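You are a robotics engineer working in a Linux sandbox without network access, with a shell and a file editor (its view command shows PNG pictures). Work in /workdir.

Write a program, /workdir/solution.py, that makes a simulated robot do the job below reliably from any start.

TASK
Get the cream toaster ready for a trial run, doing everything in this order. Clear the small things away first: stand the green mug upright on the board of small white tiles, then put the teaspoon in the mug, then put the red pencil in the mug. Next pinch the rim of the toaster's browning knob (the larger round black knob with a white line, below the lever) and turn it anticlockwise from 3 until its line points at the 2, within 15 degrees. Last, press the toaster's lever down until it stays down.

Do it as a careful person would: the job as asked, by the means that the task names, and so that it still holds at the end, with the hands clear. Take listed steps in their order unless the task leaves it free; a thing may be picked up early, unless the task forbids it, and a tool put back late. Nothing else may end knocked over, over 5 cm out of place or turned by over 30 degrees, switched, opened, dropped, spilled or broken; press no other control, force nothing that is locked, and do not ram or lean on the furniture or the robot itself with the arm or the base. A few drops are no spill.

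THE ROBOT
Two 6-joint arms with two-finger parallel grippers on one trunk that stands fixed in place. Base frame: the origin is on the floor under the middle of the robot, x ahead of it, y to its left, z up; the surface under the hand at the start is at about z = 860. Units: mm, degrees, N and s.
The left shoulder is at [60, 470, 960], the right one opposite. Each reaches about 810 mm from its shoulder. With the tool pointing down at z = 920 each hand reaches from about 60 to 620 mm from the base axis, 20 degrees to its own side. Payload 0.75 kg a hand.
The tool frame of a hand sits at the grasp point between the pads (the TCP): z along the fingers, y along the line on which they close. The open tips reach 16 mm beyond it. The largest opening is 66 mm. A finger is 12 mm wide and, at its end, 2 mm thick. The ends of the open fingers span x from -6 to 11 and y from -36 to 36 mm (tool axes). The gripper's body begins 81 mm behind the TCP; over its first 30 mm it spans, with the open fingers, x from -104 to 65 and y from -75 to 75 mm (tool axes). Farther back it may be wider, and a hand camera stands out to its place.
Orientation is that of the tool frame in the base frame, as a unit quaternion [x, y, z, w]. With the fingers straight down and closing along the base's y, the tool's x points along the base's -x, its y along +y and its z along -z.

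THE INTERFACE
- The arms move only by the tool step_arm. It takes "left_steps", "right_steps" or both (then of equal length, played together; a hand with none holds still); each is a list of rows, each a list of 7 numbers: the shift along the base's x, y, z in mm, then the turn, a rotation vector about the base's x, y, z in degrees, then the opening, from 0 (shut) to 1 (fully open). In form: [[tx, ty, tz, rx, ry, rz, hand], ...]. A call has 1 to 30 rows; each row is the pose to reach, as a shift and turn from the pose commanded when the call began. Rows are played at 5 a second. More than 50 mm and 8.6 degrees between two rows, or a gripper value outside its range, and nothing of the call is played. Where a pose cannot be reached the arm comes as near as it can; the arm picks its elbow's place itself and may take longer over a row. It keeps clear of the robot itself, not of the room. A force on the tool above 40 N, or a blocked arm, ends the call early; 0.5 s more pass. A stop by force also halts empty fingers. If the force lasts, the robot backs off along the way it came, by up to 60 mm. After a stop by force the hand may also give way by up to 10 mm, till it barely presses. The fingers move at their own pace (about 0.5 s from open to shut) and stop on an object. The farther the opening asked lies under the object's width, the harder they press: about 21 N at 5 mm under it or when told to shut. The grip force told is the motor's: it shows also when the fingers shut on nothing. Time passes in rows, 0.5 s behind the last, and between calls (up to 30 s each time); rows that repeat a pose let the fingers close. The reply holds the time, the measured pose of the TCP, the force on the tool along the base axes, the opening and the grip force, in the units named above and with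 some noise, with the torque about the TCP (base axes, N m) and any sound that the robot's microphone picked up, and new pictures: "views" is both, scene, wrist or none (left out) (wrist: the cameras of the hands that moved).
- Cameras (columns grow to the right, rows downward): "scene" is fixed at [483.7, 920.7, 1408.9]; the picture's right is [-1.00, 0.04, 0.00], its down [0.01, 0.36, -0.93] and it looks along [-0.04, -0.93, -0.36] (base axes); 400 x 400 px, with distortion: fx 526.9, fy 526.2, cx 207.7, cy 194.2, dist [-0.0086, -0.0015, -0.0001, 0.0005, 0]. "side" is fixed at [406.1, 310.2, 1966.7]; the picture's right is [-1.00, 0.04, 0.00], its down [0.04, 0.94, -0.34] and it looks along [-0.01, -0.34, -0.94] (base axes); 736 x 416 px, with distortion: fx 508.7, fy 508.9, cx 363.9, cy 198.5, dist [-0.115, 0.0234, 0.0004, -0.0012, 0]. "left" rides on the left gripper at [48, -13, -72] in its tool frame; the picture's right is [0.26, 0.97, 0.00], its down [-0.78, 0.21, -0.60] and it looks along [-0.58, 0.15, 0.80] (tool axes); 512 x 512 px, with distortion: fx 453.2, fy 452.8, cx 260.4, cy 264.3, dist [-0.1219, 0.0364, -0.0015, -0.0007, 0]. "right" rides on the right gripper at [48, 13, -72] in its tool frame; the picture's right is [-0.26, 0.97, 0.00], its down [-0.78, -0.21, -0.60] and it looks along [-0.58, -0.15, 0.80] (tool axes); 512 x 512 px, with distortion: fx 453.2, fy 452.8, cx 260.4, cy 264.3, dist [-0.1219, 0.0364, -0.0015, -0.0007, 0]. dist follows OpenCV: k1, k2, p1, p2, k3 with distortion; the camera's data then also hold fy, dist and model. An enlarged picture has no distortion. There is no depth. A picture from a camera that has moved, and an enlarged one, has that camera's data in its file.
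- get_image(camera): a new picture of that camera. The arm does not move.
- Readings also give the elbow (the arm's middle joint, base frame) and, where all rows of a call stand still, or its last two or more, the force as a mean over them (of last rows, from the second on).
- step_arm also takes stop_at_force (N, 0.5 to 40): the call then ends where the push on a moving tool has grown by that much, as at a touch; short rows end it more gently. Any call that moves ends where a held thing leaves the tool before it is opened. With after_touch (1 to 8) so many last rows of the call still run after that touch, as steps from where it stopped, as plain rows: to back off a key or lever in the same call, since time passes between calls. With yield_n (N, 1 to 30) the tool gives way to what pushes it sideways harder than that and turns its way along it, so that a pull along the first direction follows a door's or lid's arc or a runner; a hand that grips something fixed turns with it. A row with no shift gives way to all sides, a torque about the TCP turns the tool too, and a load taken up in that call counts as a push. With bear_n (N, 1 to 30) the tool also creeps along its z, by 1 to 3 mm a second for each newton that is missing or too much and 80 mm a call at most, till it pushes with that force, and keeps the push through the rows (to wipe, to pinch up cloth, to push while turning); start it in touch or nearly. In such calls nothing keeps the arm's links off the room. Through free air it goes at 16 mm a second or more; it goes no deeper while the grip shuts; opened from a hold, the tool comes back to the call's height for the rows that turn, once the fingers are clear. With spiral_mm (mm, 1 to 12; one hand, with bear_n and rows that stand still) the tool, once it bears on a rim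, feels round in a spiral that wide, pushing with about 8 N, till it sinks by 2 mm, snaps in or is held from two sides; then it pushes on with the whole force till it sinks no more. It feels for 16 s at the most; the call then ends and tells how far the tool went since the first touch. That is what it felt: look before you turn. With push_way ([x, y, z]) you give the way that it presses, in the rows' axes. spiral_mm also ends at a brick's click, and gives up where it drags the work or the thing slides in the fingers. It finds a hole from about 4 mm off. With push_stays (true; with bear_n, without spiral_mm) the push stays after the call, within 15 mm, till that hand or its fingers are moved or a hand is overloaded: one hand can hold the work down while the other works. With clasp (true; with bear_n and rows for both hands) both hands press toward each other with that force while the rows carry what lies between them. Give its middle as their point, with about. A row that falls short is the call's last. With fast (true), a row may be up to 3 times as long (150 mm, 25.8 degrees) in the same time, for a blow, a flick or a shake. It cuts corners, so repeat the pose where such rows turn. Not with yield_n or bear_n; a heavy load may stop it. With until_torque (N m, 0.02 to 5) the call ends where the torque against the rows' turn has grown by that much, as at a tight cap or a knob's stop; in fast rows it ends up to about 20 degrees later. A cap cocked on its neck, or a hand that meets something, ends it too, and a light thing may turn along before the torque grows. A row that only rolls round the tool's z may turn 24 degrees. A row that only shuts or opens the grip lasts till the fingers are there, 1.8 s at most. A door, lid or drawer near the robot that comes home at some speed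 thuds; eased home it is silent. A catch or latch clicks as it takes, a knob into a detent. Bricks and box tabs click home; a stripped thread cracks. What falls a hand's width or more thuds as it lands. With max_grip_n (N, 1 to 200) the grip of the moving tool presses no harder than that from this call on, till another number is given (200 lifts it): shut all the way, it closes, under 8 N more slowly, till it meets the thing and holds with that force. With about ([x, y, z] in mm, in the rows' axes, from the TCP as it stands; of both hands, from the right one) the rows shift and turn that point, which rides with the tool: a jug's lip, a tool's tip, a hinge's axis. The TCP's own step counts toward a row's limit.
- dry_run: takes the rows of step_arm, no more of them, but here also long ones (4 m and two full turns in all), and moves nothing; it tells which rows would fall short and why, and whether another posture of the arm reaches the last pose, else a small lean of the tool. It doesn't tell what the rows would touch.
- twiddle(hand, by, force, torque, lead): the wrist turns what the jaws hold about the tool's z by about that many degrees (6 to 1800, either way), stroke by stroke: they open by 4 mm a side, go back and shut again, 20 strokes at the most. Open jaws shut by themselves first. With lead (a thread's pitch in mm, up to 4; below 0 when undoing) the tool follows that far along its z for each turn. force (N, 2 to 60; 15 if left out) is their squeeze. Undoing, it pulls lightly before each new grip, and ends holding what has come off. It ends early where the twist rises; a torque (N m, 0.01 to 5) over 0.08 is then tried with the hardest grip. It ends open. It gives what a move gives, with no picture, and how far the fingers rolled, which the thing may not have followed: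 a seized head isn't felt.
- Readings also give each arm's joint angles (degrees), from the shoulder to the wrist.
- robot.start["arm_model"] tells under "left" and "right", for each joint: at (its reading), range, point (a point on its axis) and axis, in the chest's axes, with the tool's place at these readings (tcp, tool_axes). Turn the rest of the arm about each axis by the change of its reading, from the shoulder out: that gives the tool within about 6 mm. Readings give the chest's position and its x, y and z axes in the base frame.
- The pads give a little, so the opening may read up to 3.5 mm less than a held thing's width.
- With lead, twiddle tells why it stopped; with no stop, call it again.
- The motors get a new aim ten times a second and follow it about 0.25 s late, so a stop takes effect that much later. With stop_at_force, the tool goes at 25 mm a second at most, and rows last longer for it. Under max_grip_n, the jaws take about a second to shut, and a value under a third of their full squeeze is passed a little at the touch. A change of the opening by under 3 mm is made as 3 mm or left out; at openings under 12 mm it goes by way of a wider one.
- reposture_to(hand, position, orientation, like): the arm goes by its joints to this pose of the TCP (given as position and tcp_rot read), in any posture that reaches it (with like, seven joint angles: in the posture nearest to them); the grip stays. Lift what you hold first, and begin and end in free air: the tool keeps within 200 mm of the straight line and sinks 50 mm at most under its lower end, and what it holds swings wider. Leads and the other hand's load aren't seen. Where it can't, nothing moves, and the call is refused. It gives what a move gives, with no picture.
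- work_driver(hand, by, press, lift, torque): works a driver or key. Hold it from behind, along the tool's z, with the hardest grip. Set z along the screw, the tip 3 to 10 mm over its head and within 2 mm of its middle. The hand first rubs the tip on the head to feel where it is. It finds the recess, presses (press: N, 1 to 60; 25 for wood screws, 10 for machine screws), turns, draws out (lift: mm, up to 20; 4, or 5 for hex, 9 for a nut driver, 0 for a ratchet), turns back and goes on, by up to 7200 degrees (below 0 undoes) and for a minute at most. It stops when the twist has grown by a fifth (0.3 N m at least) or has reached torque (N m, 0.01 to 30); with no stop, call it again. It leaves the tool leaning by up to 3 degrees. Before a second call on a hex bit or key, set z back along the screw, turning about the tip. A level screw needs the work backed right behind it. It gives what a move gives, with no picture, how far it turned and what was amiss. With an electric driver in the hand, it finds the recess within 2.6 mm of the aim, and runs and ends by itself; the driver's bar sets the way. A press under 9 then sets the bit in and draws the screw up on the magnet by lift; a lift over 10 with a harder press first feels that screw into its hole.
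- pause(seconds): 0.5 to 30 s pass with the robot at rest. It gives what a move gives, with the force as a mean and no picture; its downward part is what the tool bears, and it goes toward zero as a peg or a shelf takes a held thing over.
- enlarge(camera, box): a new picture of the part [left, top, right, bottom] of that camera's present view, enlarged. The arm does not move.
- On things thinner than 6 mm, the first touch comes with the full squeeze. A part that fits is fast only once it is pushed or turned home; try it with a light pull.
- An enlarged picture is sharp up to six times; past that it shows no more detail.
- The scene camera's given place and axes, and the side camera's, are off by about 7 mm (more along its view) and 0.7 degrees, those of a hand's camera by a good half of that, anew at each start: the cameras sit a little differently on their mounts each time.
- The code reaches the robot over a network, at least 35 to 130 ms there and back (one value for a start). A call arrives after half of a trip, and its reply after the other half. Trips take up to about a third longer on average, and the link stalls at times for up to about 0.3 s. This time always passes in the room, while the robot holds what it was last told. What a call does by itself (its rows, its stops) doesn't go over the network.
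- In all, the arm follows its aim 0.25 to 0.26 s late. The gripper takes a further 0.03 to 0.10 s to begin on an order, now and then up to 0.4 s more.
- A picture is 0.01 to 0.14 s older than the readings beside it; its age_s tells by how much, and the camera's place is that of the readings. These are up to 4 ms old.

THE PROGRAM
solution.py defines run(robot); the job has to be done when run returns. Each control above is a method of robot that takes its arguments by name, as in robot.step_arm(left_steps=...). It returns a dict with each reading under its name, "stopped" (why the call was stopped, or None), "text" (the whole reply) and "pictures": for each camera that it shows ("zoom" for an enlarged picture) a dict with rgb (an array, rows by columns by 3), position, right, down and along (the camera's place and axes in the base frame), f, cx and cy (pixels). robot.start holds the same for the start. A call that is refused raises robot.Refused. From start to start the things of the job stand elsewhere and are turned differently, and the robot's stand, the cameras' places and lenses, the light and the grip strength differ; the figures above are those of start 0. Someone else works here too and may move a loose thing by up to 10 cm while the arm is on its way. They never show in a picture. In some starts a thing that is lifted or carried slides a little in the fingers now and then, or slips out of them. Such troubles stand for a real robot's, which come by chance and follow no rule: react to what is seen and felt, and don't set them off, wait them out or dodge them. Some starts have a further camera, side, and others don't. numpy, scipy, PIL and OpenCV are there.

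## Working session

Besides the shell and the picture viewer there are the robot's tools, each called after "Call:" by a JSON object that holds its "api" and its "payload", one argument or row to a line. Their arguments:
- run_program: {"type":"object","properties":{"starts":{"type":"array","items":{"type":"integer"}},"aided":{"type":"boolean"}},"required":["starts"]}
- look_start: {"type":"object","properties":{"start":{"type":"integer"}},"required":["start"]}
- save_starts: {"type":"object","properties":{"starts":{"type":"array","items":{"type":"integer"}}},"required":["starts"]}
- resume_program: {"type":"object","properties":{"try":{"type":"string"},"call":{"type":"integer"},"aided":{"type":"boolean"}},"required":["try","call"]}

Start 0 reads:
time: 0.0
left_position: [300.9, 470.2, 1175.2]
left_tcp_rot: [-0.002, 1.0, 0.0, -0.003]
left_wrist_force: [0.5, 0.5, 0.2]
left_moment: [0.03, 0.02, -0.02]
left_grip_width: 66.1
left_gripper_force: 0.0
left_joint angles: [-0.1, -18.1, 0.0, 86.3, 0.0, 112.2, 0.1]
left_elbow: [23.9, 469.9, 1264.1]
right_position: [271.9, -227.0, 1180.4]
right_tcp_rot: [0.0, 1.0, -0.003, -0.003]
right_wrist_force: [-0.2, -0.1, -0.9]
right_moment: [-0.08, 0.02, 0.02]
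right_grip_width: 66.1
right_gripper_force: 0.2
right_joint angles: [48.9, -2.0, 0.0, 68.8, 0.1, 113.8, 48.8]
right_elbow: [92.0, -432.9, 1261.9]
chest position: [-0.0, 0.1, 960.1]
chest axes: [[1.0, -0.0004, 0.0], [0.0004, 1.0, 0.0], [0.0, 0.0, 1.0]]
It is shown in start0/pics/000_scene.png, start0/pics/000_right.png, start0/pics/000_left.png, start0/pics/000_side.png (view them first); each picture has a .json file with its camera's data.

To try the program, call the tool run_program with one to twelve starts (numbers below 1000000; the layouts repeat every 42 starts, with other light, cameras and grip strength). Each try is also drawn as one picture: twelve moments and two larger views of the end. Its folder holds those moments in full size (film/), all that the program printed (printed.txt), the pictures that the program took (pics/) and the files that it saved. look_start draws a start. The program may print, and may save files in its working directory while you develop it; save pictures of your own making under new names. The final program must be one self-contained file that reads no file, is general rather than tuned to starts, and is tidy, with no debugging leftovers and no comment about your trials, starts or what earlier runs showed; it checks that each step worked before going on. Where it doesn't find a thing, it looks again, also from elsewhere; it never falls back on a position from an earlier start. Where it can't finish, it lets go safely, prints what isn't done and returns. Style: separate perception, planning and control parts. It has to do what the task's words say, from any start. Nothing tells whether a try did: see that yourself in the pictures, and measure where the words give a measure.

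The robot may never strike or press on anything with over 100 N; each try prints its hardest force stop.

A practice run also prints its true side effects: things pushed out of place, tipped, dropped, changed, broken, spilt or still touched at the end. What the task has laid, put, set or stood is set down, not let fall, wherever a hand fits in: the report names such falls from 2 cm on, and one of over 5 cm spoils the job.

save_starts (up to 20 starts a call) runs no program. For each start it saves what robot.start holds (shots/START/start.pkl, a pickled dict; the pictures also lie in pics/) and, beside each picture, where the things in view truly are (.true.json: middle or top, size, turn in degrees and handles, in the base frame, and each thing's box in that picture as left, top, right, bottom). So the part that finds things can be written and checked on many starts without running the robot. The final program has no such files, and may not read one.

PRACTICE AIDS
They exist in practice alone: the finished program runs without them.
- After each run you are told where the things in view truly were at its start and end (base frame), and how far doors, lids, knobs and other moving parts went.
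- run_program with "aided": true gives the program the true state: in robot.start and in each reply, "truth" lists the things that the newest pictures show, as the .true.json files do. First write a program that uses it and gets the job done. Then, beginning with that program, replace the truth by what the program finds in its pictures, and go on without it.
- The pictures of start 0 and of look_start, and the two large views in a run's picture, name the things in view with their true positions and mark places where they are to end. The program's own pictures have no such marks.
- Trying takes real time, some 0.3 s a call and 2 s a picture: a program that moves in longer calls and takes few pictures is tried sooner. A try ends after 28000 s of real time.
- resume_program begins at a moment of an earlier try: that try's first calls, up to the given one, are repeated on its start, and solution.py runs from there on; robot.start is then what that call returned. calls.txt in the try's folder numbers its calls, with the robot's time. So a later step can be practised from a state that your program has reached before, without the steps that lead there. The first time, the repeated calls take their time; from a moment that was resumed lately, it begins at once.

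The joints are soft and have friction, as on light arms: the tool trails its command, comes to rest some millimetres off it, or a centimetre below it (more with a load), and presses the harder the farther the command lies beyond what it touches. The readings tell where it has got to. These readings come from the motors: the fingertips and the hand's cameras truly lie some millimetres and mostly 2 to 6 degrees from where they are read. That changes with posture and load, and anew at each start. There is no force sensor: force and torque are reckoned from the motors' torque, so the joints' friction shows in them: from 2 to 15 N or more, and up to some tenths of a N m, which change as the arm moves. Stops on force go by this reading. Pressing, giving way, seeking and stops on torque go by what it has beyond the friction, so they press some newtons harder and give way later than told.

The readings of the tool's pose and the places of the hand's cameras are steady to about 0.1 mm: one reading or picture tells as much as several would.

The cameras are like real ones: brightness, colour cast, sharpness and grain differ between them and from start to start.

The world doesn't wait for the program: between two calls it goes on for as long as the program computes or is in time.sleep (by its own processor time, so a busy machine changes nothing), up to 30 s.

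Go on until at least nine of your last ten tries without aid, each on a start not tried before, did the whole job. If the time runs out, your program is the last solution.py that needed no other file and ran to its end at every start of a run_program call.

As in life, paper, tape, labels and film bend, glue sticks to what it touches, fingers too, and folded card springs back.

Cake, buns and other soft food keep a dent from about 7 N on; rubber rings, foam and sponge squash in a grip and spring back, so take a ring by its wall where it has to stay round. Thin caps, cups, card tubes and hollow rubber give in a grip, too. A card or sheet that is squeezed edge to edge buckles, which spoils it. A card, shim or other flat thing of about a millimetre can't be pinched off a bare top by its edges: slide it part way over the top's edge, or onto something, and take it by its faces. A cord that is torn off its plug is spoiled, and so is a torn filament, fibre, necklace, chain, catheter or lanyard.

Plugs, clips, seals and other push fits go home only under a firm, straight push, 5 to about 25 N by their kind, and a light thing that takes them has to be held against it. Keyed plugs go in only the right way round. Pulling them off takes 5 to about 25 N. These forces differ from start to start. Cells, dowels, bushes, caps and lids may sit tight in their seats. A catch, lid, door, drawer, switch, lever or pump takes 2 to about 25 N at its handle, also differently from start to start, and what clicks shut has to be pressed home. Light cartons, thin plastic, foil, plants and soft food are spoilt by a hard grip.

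```bash
cd /workdir; ls -laR . | head -50; cat start0/pics/*.json; nproc; free -g; python3 -V; pip list 2>/dev/null
```

```text
.:
total 16
drwxr-xr-x  4 agent agent 4096 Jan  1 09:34 .
drwxr-xr-x 22 root  root  4096 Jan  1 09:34 ..
drwxr-xr-x  2 agent agent 4096 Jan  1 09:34 pics
drwxr-xr-x  3 agent agent 4096 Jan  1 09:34 start0

./pics:
total 8
drwxr-xr-x 2 agent agent 4096 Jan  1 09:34 .
drwxr-xr-x 4 agent agent 4096 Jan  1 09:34 ..

./start0:
total 12
drwxr-xr-x 3 agent agent 4096 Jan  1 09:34 .
drwxr-xr-x 4 agent agent 4096 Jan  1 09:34 ..
drwxr-xr-x 2 agent agent 4096 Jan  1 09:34 pics

./start0/pics:
total 1380
drwxr-xr-x 2 agent agent   4096 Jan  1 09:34 .
drwxr-xr-x 3 agent agent   4096 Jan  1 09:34 ..
-rw-r--r-- 1 agent agent    275 Jan  1  1970 000_left.json
-rw-r--r-- 1 agent agent 293559 Jan  1  1970 000_left.png
-rw-r--r-- 1 agent agent    278 Jan  1  1970 000_right.json
-rw-r--r-- 1 agent agent 401935 Jan  1  1970 000_right.png
-rw-r--r-- 1 agent agent    276 Jan  1  1970 000_scene.json
-rw-r--r-- 1 agent agent 254731 Jan  1  1970 000_scene.png
-rw-r--r-- 1 agent agent    274 Jan  1  1970 000_side.json
-rw-r--r-- 1 agent agent 429195 Jan  1  1970 000_side.png
{"position": [252.3, 457.4, 1248.9], "right": [-0.2585, 0.966, 0.0021], "down": [0.7796, 0.2074, 0.5909], "along": [0.5703, 0.1544, -0.8067], "f": 453.2, "cx": 260.4, "cy": 264.3, "fy": 452.8, "dist": [-0.1219, 0.0364, -0.0015, -0.0007, 0], "model": "radial", "age_s": 0.126}{"position": [224.9, -213.2, 1253.1], "right": [0.2561, 0.9666, -0.0075], "down": [0.7803, -0.2022, 0.5918], "along": [0.5706, -0.1574, -0.806], "f": 453.2, "cx": 260.4, "cy": 264.3, "fy": 452.8, "dist": [-0.1219, 0.0364, -0.0015, -0.0007, 0], "model": "radial", "age_s": 0.129}{"position": [483.7, 920.7, 1408.9], "right": [-0.9993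, 0.0379, 0.0], "down": [0.0138, 0.3627, -0.9318], "along": [-0.0353, -0.9311, -0.3629], "f": 526.9, "cx": 207.7, "cy": 194.2, "fy": 526.2, "dist": [-0.0086, -0.0015, -0.0001, 0.0005, 0], "model": "radial", "age_s": 0.123}{"position": [406.1, 310.2, 1966.7], "right": [-0.9991, 0.0422, 0.0], "down": [0.0396, 0.9378, -0.3449], "along": [-0.0145, -0.3446, -0.9386], "f": 508.7, "cx": 363.9, "cy": 198.5, "fy": 508.9, "dist": [-0.115, 0.0234, 0.0004, -0.0012, 0], "model": "radial", "age_s": 0.123}2
               total        used        free      shared  buff/cache   available
Mem:               3           0           3           0           0           3
Swap:              0           0           0
Python 3.13.15
```

View /workdir/start0/pics/000_scene.png

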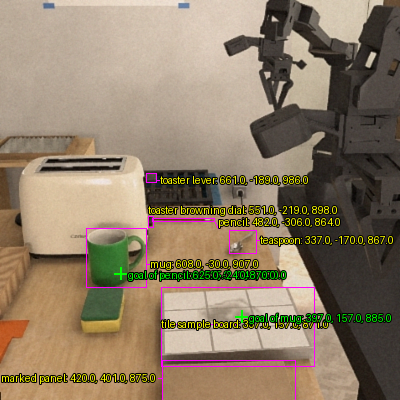

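View /workdir/start0/pics/000_side.png

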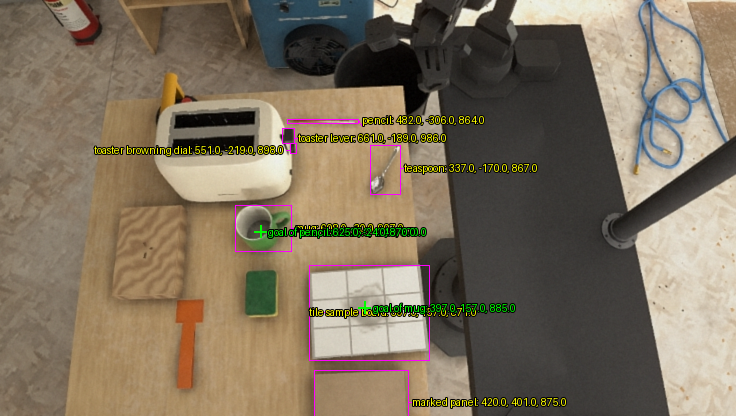

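View /workdir/start0/pics/000_left.png

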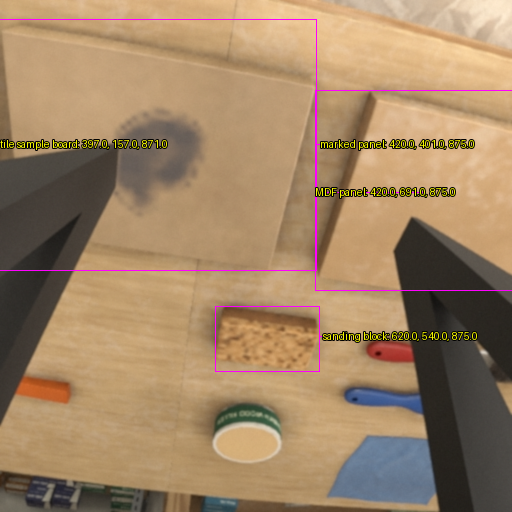

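View /workdir/start0/pics/000_right.png

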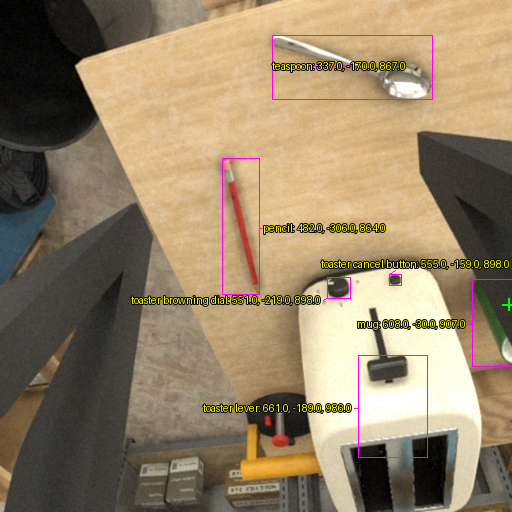

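Call:
{"api": "save_starts", "payload": {
  "starts": [0,1,2,3,4,5,6,7,8,9,10,11,12,13,14,15,16,17,18,19]
}}

```text
shots/0: start.pkl, pics/000_scene.true.json, pics/000_right.true.json, pics/000_left.true.json, pics/000_side.true.json
shots/1: start.pkl, pics/000_scene.true.json, pics/000_right.true.json, pics/000_left.true.json, pics/000_side.true.json
shots/2: start.pkl, pics/000_scene.true.json, pics/000_right.true.json, pics/000_left.true.json, pics/000_side.true.json
shots/3: start.pkl, pics/000_scene.true.json, pics/000_right.true.json, pics/000_left.true.json, pics/000_side.true.json
shots/4: start.pkl, pics/000_scene.true.json, pics/000_right.true.json, pics/000_left.true.json, pics/000_side.true.json
shots/5: start.pkl, pics/000_scene.true.json, pics/000_right.true.json, pics/000_left.true.json, pics/000_side.true.json
shots/6: start.pkl, pics/000_scene.true.json, pics/000_right.true.json, pics/000_left.true.json, pics/000_side.true.json
shots/7: start.pkl, pics/000_scene.true.json, pics/000_right.true.json, pics/000_left.true.json, pics/000_side.true.json
shots/8: start.pkl, pics/000_scene.true.json, pics/000_right.true.json, pics/000_left.true.json, pics/000_side.true.json
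shots/9: start.pkl, pics/000_scene.true.json, pics/000_right.true.json, pics/000_left.true.json, pics/000_side.true.json
shots/10: start.pkl, pics/000_scene.true.json, pics/000_right.true.json, pics/000_left.true.json, pics/000_side.true.json
shots/11: start.pkl, pics/000_scene.true.json, pics/000_right.true.json, pics/000_left.true.json, pics/000_side.true.json
shots/12: start.pkl, pics/000_scene.true.json, pics/000_right.true.json, pics/000_left.true.json, pics/000_side.true.json
shots/13: start.pkl, pics/000_scene.true.json, pics/000_right.true.json, pics/000_left.true.json, pics/000_side.true.json
shots/14: start.pkl, pics/000_scene.true.json, pics/000_right.true.json, pics/000_left.true.json, pics/000_side.true.json
shots/15: start.pkl, pics/000_scene.true.json, pics/000_right.true.json, pics/000_left.true.json, pics/000_side.true.json
shots/16: start.pkl, pics/000_scene.true.json, pics/000_right.true.json, pics/000_left.true.json, pics/000_side.true.json
shots/17: start.pkl, pics/000_scene.true.json, pics/000_right.true.json, pics/000_left.true.json, pics/000_side.true.json
shots/18: start.pkl, pics/000_scene.true.json, pics/000_right.true.json, pics/000_left.true.json, pics/000_side.true.json
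shots/19: start.pkl, pics/000_scene.true.json, pics/000_right.true.json, pics/000_left.true.json, pics/000_side.true.json
```

```bash
cd /workdir; python3 -c "
import numpy, scipy, cv2, PIL
print(numpy.__version__, scipy.__version__, cv2.__version__, PIL.__version__)
"; python3 -c "import matplotlib" ; python3 -c "import sklearn"; python3 -c "import torch"; which gcc g++ cc
```

```text
2.3.5 1.16.1 4.12.0 12.3.0Traceback (most recent call last):
  File "<string>", line 1, in <module>
    import matplotlib
ModuleNotFoundError: No module named 'matplotlib'
Traceback (most recent call last):
  File "<string>", line 1, in <module>
    import sklearn
ModuleNotFoundError: No module named 'sklearn'
Traceback (most recent call last):
  File "<string>", line 1, in <module>
    import torch
ModuleNotFoundError: No module named 'torch'
which: no gcc in (/usr/local/sbin:/usr/local/bin:/usr/sbin:/usr/bin:/sbin:/bin)
which: no g++ in (/usr/local/sbin:/usr/local/bin:/usr/sbin:/usr/bin:/sbin:/bin)
which: no cc in (/usr/local/sbin:/usr/local/bin:/usr/sbin:/usr/bin:/sbin:/bin)
```

```bash
cd /workdir; ls shots/0 shots/0/pics; cat shots/0/pics/000_right.true.json; echo; cat shots/0/pics/000_side.true.json; echo; python3 -c "
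import pickle
s=pickle.load(open('shots/0/start.pkl','rb'))
for k,v in s.items():
    if k=='pictures':
        for c,p in v.items(): print(c,{a:(b if a!='rgb' else b.shape) for a,b in p.items()})
    else: print(k,':',v)
"
```

```text
shots/0:
pics
start.pkl

shots/0/pics:
000_left.json
000_left.png
000_left.true.json
000_right.json
000_right.png
000_right.true.json
000_scene.json
000_scene.png
000_scene.true.json
000_side.json
000_side.png
000_side.true.json
{"time_s": 0.0, "things": [{"name": "mug", "centre": [608.0, -30.0, 907.0], "size": [116.0, 78.0, 95.0], "yaw": -161.0, "tilt": 0, "foot_top_z": [860.0, 955.0], "handles": [[557.0, -48.0, 915.0]], "box": [472, 279, 522, 366]}, {"name": "tile sample board", "centre": [397.0, 157.0, 871.0], "size": [240.0, 180.0, 22.0], "yaw": -178.0, "tilt": 0, "foot_top_z": [860.0, 882.0]}, {"name": "teaspoon", "centre": [337.0, -170.0, 867.0], "size": [140.0, 29.0, 14.0], "yaw": 61.0, "tilt": 0, "foot_top_z": [860.0, 874.0], "handles": [[328.0, -187.0, 867.0]], "box": [272, 35, 432, 99]}, {"name": "pencil", "centre": [482.0, -306.0, 864.0], "size": [172.0, 8.0, 8.0], "yaw": -5.0, "tilt": 0, "foot_top_z": [860.0, 868.0], "box": [222, 158, 259, 294]}, {"name": "toaster browning dial", "centre": [551.0, -219.0, 898.0], "handles": [[551.0, -219.0, 898.0]], "moves": "turns", "axis": [1.0, 0.0, 0.0], "pivot": [557.0, -219.0, 898.0], "now": 100.0, "shut_open": [0.0, 250.0], "box": [327, 277, 350, 298]}, {"name": "toaster lever", "centre": [661.0, -189.0, 986.0], "handles": [[542.0, -189.0, 1023.0]], "moves": "slides", "axis": [0.0, 0.0, -1.0], "now": -0.0, "shut_open": [0.0, 76.0], "box": [358, 355, 427, 457]}, {"name": "marked panel", "centre": [420.0, 401.0, 875.0], "size": [240.0, 180.0, 30.0], "yaw": -90.0, "tilt": 0, "foot_top_z":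 [860.0, 890.0]}, {"name": "MDF panel", "centre": [420.0, 691.0, 875.0], "size": [240.0, 180.0, 30.0], "yaw": -90.0, "tilt": 0, "foot_top_z": [860.0, 890.0]}, {"name": "toaster cancel button", "centre": [555.0, -159.0, 898.0], "handles": [[553.0, -159.0, 898.0]], "moves": "slides", "axis": [1.0, 0.0, 0.0], "now": -0.0, "shut_open": [0.0, 2.0], "box": [389, 274, 401, 285]}, {"name": "sanding block", "centre": [620.0, 540.0, 875.0], "size": [110.0, 62.0, 30.0], "yaw": -90.0, "tilt": 0, "foot_top_z": [860.0, 890.0]}]}
{"time_s": 0.0, "things": [{"name": "mug", "centre": [608.0, -30.0, 907.0], "size": [116.0, 78.0, 95.0], "yaw": -161.0, "tilt": 0, "foot_top_z": [860.0, 955.0], "handles": [[557.0, -48.0, 915.0]], "box": [235, 205, 291, 251]}, {"name": "tile sample board", "centre": [397.0, 157.0, 871.0], "size": [240.0, 180.0, 22.0], "yaw": -178.0, "tilt": 0, "foot_top_z": [860.0, 882.0], "box": [309, 265, 429, 360]}, {"name": "teaspoon", "centre": [337.0, -170.0, 867.0], "size": [140.0, 29.0, 14.0], "yaw": 61.0, "tilt": 0, "foot_top_z": [860.0, 874.0], "handles": [[328.0, -187.0, 867.0]], "box": [370, 145, 400, 194]}, {"name": "pencil", "centre": [482.0, -306.0, 864.0], "size": [172.0, 8.0, 8.0], "yaw": -5.0, "tilt": 0, "foot_top_z": [860.0, 868.0], "box": [287, 119, 358, 123]}, {"name": "toaster browning dial", "centre": [551.0, -219.0, 898.0], "handles": [[551.0, -219.0, 898.0]], "moves": "turns", "axis": [1.0, 0.0, 0.0], "pivot": [557.0, -219.0, 898.0], "now": 100.0, "shut_open": [0.0, 250.0], "box": [290, 143, 296, 153]}, {"name": "toaster lever", "centre": [661.0, -189.0, 986.0], "handles": [[542.0, -189.0, 1023.0]], "moves": "slides", "axis": [0.0, 0.0, -1.0], "now": -0.0, "shut_open": [0.0, 76.0], "box": [282, 128, 294, 143]}, {"name": "marked panel", "centre": [420.0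, 401.0, 875.0], "size": [240.0, 180.0, 30.0], "yaw": -90.0, "tilt": 0, "foot_top_z": [860.0, 890.0], "box": [314, 370, 408, 432]}, {"name": "MDF panel", "centre": [420.0, 691.0, 875.0], "size": [240.0, 180.0, 30.0], "yaw": -90.0, "tilt": 0, "foot_top_z": [860.0, 890.0]}, {"name": "toaster cancel button", "centre": [555.0, -159.0, 898.0], "handles": [[553.0, -159.0, 898.0]], "moves": "slides", "axis": [1.0, 0.0, 0.0], "now": -0.0, "shut_open": [0.0, 2.0]}, {"name": "sanding block", "centre": [620.0, 540.0, 875.0], "size": [110.0, 62.0, 30.0], "yaw": -90.0, "tilt": 0, "foot_top_z": [860.0, 890.0]}]}
stopped : None
text : time: 0.0
left_position: [300.9, 470.2, 1175.2]
left_tcp_rot: [-0.002, 1.0, 0.0, -0.003]
left_wrist_force: [0.5, 0.5, 0.2]
left_moment: [0.03, 0.02, -0.02]
left_grip_width: 66.1
left_gripper_force: 0.0
left_joint angles: [-0.1, -18.1, 0.0, 86.3, 0.0, 112.2, 0.1]
left_elbow: [23.9, 469.9, 1264.1]
right_position: [271.9, -227.0, 1180.4]
right_tcp_rot: [0.0, 1.0, -0.003, -0.003]
right_wrist_force: [-0.2, -0.1, -0.9]
right_moment: [-0.08, 0.02, 0.02]
right_grip_width: 66.1
right_gripper_force: 0.2
right_joint angles: [48.9, -2.0, 0.0, 68.8, 0.1, 113.8, 48.8]
right_elbow: [92.0, -432.9, 1261.9]
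chest position: [-0.0, 0.1, 960.1]
chest axes: [[1.0, -0.0004, 0.0], [0.0004, 1.0, 0.0], [0.0, 0.0, 1.0]]
time : 0.0
left_position : [300.9, 470.2, 1175.2]
left_tcp_rot : [-0.002, 1.0, 0.0, -0.003]
left_wrist_force : [0.5, 0.5, 0.2]
left_moment : [0.03, 0.02, -0.02]
left_grip_width : 66.1
left_gripper_force : 0.0
left_joint angles : [-0.1, -18.1, 0.0, 86.3, 0.0, 112.2, 0.1]
left_elbow : [23.9, 469.9, 1264.1]
right_position : [271.9, -227.0, 1180.4]
right_tcp_rot : [0.0, 1.0, -0.003, -0.003]
right_wrist_force : [-0.2, -0.1, -0.9]
right_moment : [-0.08, 0.02, 0.02]
right_grip_width : 66.1
right_gripper_force : 0.2
right_joint angles : [48.9, -2.0, 0.0, 68.8, 0.1, 113.8, 48.8]
right_elbow : [92.0, -432.9, 1261.9]
chest position : [-0.0, 0.1, 960.1]
chest axes : [[1.0, -0.0004, 0.0], [0.0004, 1.0, 0.0], [0.0, 0.0, 1.0]]
scene {'position': array([ 483.7,  920.7, 1408.9]), 'right': array([-0.9993,  0.0379,  0.    ]), 'down': array([ 0.0138,  0.3627, -0.9318]), 'along': array([-0.0353, -0.9311, -0.3629]), 'f': 526.9, 'cx': 207.7, 'cy': 194.2, 'fy': 526.2, 'dist': array([-0.0086, -0.0015, -0.0001,  0.0005,  0.    ]), 'model': 'radial', 'age_s': 0.123, 'rgb': (400, 400, 3)}
right {'position': array([ 224.9, -213.2, 1253.1]), 'right': array([ 0.2561,  0.9666, -0.0075]), 'down': array([ 0.7803, -0.2022,  0.5918]), 'along': array([ 0.5706, -0.1574, -0.806 ]), 'f': 453.2, 'cx': 260.4, 'cy': 264.3, 'fy': 452.8, 'dist': array([-0.1219,  0.0364, -0.0015, -0.0007,  0.    ]), 'model': 'radial', 'age_s': 0.129, 'rgb': (512, 512, 3)}
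left {'position': array([ 252.3,  457.4, 1248.9]), 'right': array([-0.2585,  0.966 ,  0.0021]), 'down': array([0.7796, 0.2074, 0.5909]), 'along': array([ 0.5703,  0.1544, -0.8067]), 'f': 453.2, 'cx': 260.4, 'cy': 264.3, 'fy': 452.8, 'dist': array([-0.1219,  0.0364, -0.0015, -0.0007,  0.    ]), 'model': 'radial', 'age_s': 0.126, 'rgb': (512, 512, 3)}
side {'position': array([ 406.1,  310.2, 1966.7]), 'right': array([-0.9991,  0.0422,  0.    ]), 'down': array([ 0.0396,  0.9378, -0.3449]), 'along': array([-0.0145, -0.3446, -0.9386]), 'f': 508.7, 'cx': 363.9, 'cy': 198.5, 'fy': 508.9, 'dist': array([-0.115 ,  0.0234,  0.0004, -0.0012,  0.    ]), 'model': 'radial', 'age_s': 0.123, 'rgb': (416, 736, 3)}
arm_model : {'left': {'at': [-0.07, -18.06, 0.0, 86.31, 0.02, 112.23, 0.13], 'range': [[-175.0, 175.0], [-104.0, 70.0], [0.0, 0.0], [2.0, 178.0], [-175.0, 175.0], [-105.0, 126.0], [-175.0, 175.0]], 'point': [[60.0, 470.0, -48.0], [60.0, 470.0, 0.0], [60.0, 470.0, 0.0], [23.6, 470.0, 303.7], [209.4, 470.2, 377.8], [302.2, 470.3, 414.9], [301.4, 470.2, 310.1]], 'axis': [[0.0, 0.0, -1.0], [-0.0012, 1.0, 0.0], [0.0, 0.0, 0.0], [-0.0012, 1.0, 0.0], [-0.9288, -0.0011, -0.3706], [-0.001, 1.0, -0.0004], [0.0083, 0.0004, 1.0]], 'slides': [False, False, False, False, False, False, False], 'tcp': [300.7, 470.2, 215.1], 'tool_axes': [[-1.0, -0.004, 0.0075], [-0.004, 1.0, -0.0003], [-0.0075, -0.0004, -1.0]]}, 'right': {'at': [48.85, -2.01, 0.0, 68.79, 0.13, 113.79, 48.8], 'range': [[-175.0, 175.0], [-104.0, 70.0], [0.0, 0.0], [2.0, 178.0], [-175.0, 175.0], [-105.0, 126.0], [-175.0, 175.0]], 'point': [[60.0, -470.0, -48.1], [60.0, -470.0, 0.0], [60.0, -470.0, 0.0], [92.3, -433.1, 301.9], [213.2, -294.7, 380.7], [273.7, -225.5, 420.1], [272.8, -226.1, 315.4]], 'axis': [[0.0, 0.0, 1.0], [-0.753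, 0.658, 0.0], [0.0, 0.0, 0.0], [-0.753, 0.658, 0.0], [0.6047, 0.6921, 0.3942], [-0.7536, 0.6573, 0.0021], [-0.0082, -0.0062, -0.9999]], 'slides': [False, False, False, False, False, False, False], 'tcp': [272.1, -226.7, 220.4], 'tool_axes': [[-1.0, -0.001, 0.0074], [-0.001, 1.0, -0.0062], [-0.0074, -0.0062, -1.0]]}}
```

Call:
{"api": "save_starts", "payload": {
  "starts": [20,21,22,23,24,25,26,27,28,29,30,31,32,33,34,35,36,37,38,39]
}}

```text
shots/20: start.pkl, pics/000_scene.true.json, pics/000_right.true.json, pics/000_left.true.json, pics/000_side.true.json
shots/21: start.pkl, pics/000_scene.true.json, pics/000_right.true.json, pics/000_left.true.json, pics/000_side.true.json
shots/22: start.pkl, pics/000_scene.true.json, pics/000_right.true.json, pics/000_left.true.json, pics/000_side.true.json
shots/23: start.pkl, pics/000_scene.true.json, pics/000_right.true.json, pics/000_left.true.json, pics/000_side.true.json
shots/24: start.pkl, pics/000_scene.true.json, pics/000_right.true.json, pics/000_left.true.json, pics/000_side.true.json
shots/25: start.pkl, pics/000_scene.true.json, pics/000_right.true.json, pics/000_left.true.json, pics/000_side.true.json
shots/26: start.pkl, pics/000_scene.true.json, pics/000_right.true.json, pics/000_left.true.json, pics/000_side.true.json
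shots/27: start.pkl, pics/000_scene.true.json, pics/000_right.true.json, pics/000_left.true.json, pics/000_side.true.json
shots/28: start.pkl, pics/000_scene.true.json, pics/000_right.true.json, pics/000_left.true.json, pics/000_side.true.json
shots/29: start.pkl, pics/000_scene.true.json, pics/000_right.true.json, pics/000_left.true.json, pics/000_side.true.json
shots/30: start.pkl, pics/000_scene.true.json, pics/000_right.true.json, pics/000_left.true.json, pics/000_side.true.json
shots/31: start.pkl, pics/000_scene.true.json, pics/000_right.true.json, pics/000_left.true.json, pics/000_side.true.json
shots/32: start.pkl, pics/000_scene.true.json, pics/000_right.true.json, pics/000_left.true.json, pics/000_side.true.json
shots/33: start.pkl, pics/000_scene.true.json, pics/000_right.true.json, pics/000_left.true.json, pics/000_side.true.json
shots/34: start.pkl, pics/000_scene.true.json, pics/000_right.true.json, pics/000_left.true.json, pics/000_side.true.json
shots/35: start.pkl, pics/000_scene.true.json, pics/000_right.true.json, pics/000_left.true.json, pics/000_side.true.json
shots/36: start.pkl, pics/000_scene.true.json, pics/000_right.true.json, pics/000_left.true.json, pics/000_side.true.json
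shots/37: start.pkl, pics/000_scene.true.json, pics/000_right.true.json, pics/000_left.true.json, pics/000_side.true.json
shots/38: start.pkl, pics/000_scene.true.json, pics/000_right.true.json, pics/000_left.true.json, pics/000_side.true.json
shots/39: start.pkl, pics/000_scene.true.json, pics/000_right.true.json, pics/000_left.true.json, pics/000_side.true.json
```

```bash
cd /workdir; cat > stat.py <<'E'
import json,glob,pickle,sys
for s in range(40):
    T={}
    for f in glob.glob(f'shots/{s}/pics/*.true.json'):
        for t in json.load(open(f))['things']: T.setdefault(t['name'],{}).update(t)
    st=pickle.load(open(f'shots/{s}/start.pkl','rb'))
    def d(n):
        t=T.get(n)
        if not t: return n+' none'
        return f"{[int(x) for x in t['centre']]} y{t.get('yaw')}"
    k=T['toaster browning dial']
    print(s,'mug',d('mug'),T['mug']['size'],T['mug']['tilt'],'board',d('tile sample board'),'sp',d('teaspoon'),'pen',d('pencil'),'dial',k['centre'],k['axis'],k['now'],'lev',T['toaster lever']['handles'][0])
for s in range(40):
    st=pickle.load(open(f'shots/{s}/start.pkl','rb'))
    T={}
    for f in glob.glob(f'shots/{s}/pics/*.true.json'):
        for t in json.load(open(f))['things']: T.setdefault(t['name'],{}).update(t)
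    print(s,st['left_position'],st['right_position'],st['pictures']['scene']['position'],st['pictures']['side']['position'], len(T), T['teaspoon']['size'],T['pencil']['size'],T['tile sample board']['size'], T['mug']['foot_top_z'])
E
mv stat.py stats0.py; python3 stats0.py
```

```text
0 mug [608, -30, 907] y-161.0 [116.0, 78.0, 95.0] 0 board [397, 157, 871] y-178.0 sp [337, -170, 867] y61.0 pen [482, -306, 864] y-5.0 dial [551.0, -219.0, 898.0] [1.0, 0.0, 0.0] 100.0 lev [542.0, -189.0, 1023.0]
1 mug [626, 150, 907] y2.0 [116.0, 78.0, 95.0] 0 board [412, 313, 871] y102.0 sp [392, 104, 867] y39.0 pen [382, -160, 864] y51.0 dial [514.0, -30.0, 898.0] [1.0, 0.0, 0.0] 100.0 lev [504.0, 0.0, 1023.0]
2 mug [677, 162, 907] y0.0 [116.0, 78.0, 95.0] 0 board [425, 310, 871] y172.0 sp [528, -63, 867] y103.0 pen [411, -128, 864] y35.0 dial [602.0, -60.0, 898.0] [1.0, 0.0, 0.0] 100.0 lev [592.0, -30.0, 1023.0]
3 mug [612, 41, 907] y-3.0 [116.0, 78.0, 95.0] 0 board [373, 206, 871] y-93.0 sp [471, -29, 867] y146.0 pen [455, -263, 864] y162.0 dial [552.0, -156.0, 898.0] [1.0, 0.0, 0.0] 100.0 lev [542.0, -126.0, 1023.0]
4 mug [604, 103, 907] y-111.0 [116.0, 78.0, 95.0] 0 board [420, 236, 871] y-90.0 sp [366, -41, 867] y27.0 pen [361, -242, 864] y-164.0 dial [552.0, -94.0, 898.0] [1.0, 0.0, 0.0] 100.0 lev [542.0, -64.0, 1023.0]Traceback (most recent call last):
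  File "/workdir/stats0.py", line 11, in <module>
    k=T['toaster browning dial']
      ~^^^^^^^^^^^^^^^^^^^^^^^^^
KeyError: 'toaster browning dial'
```

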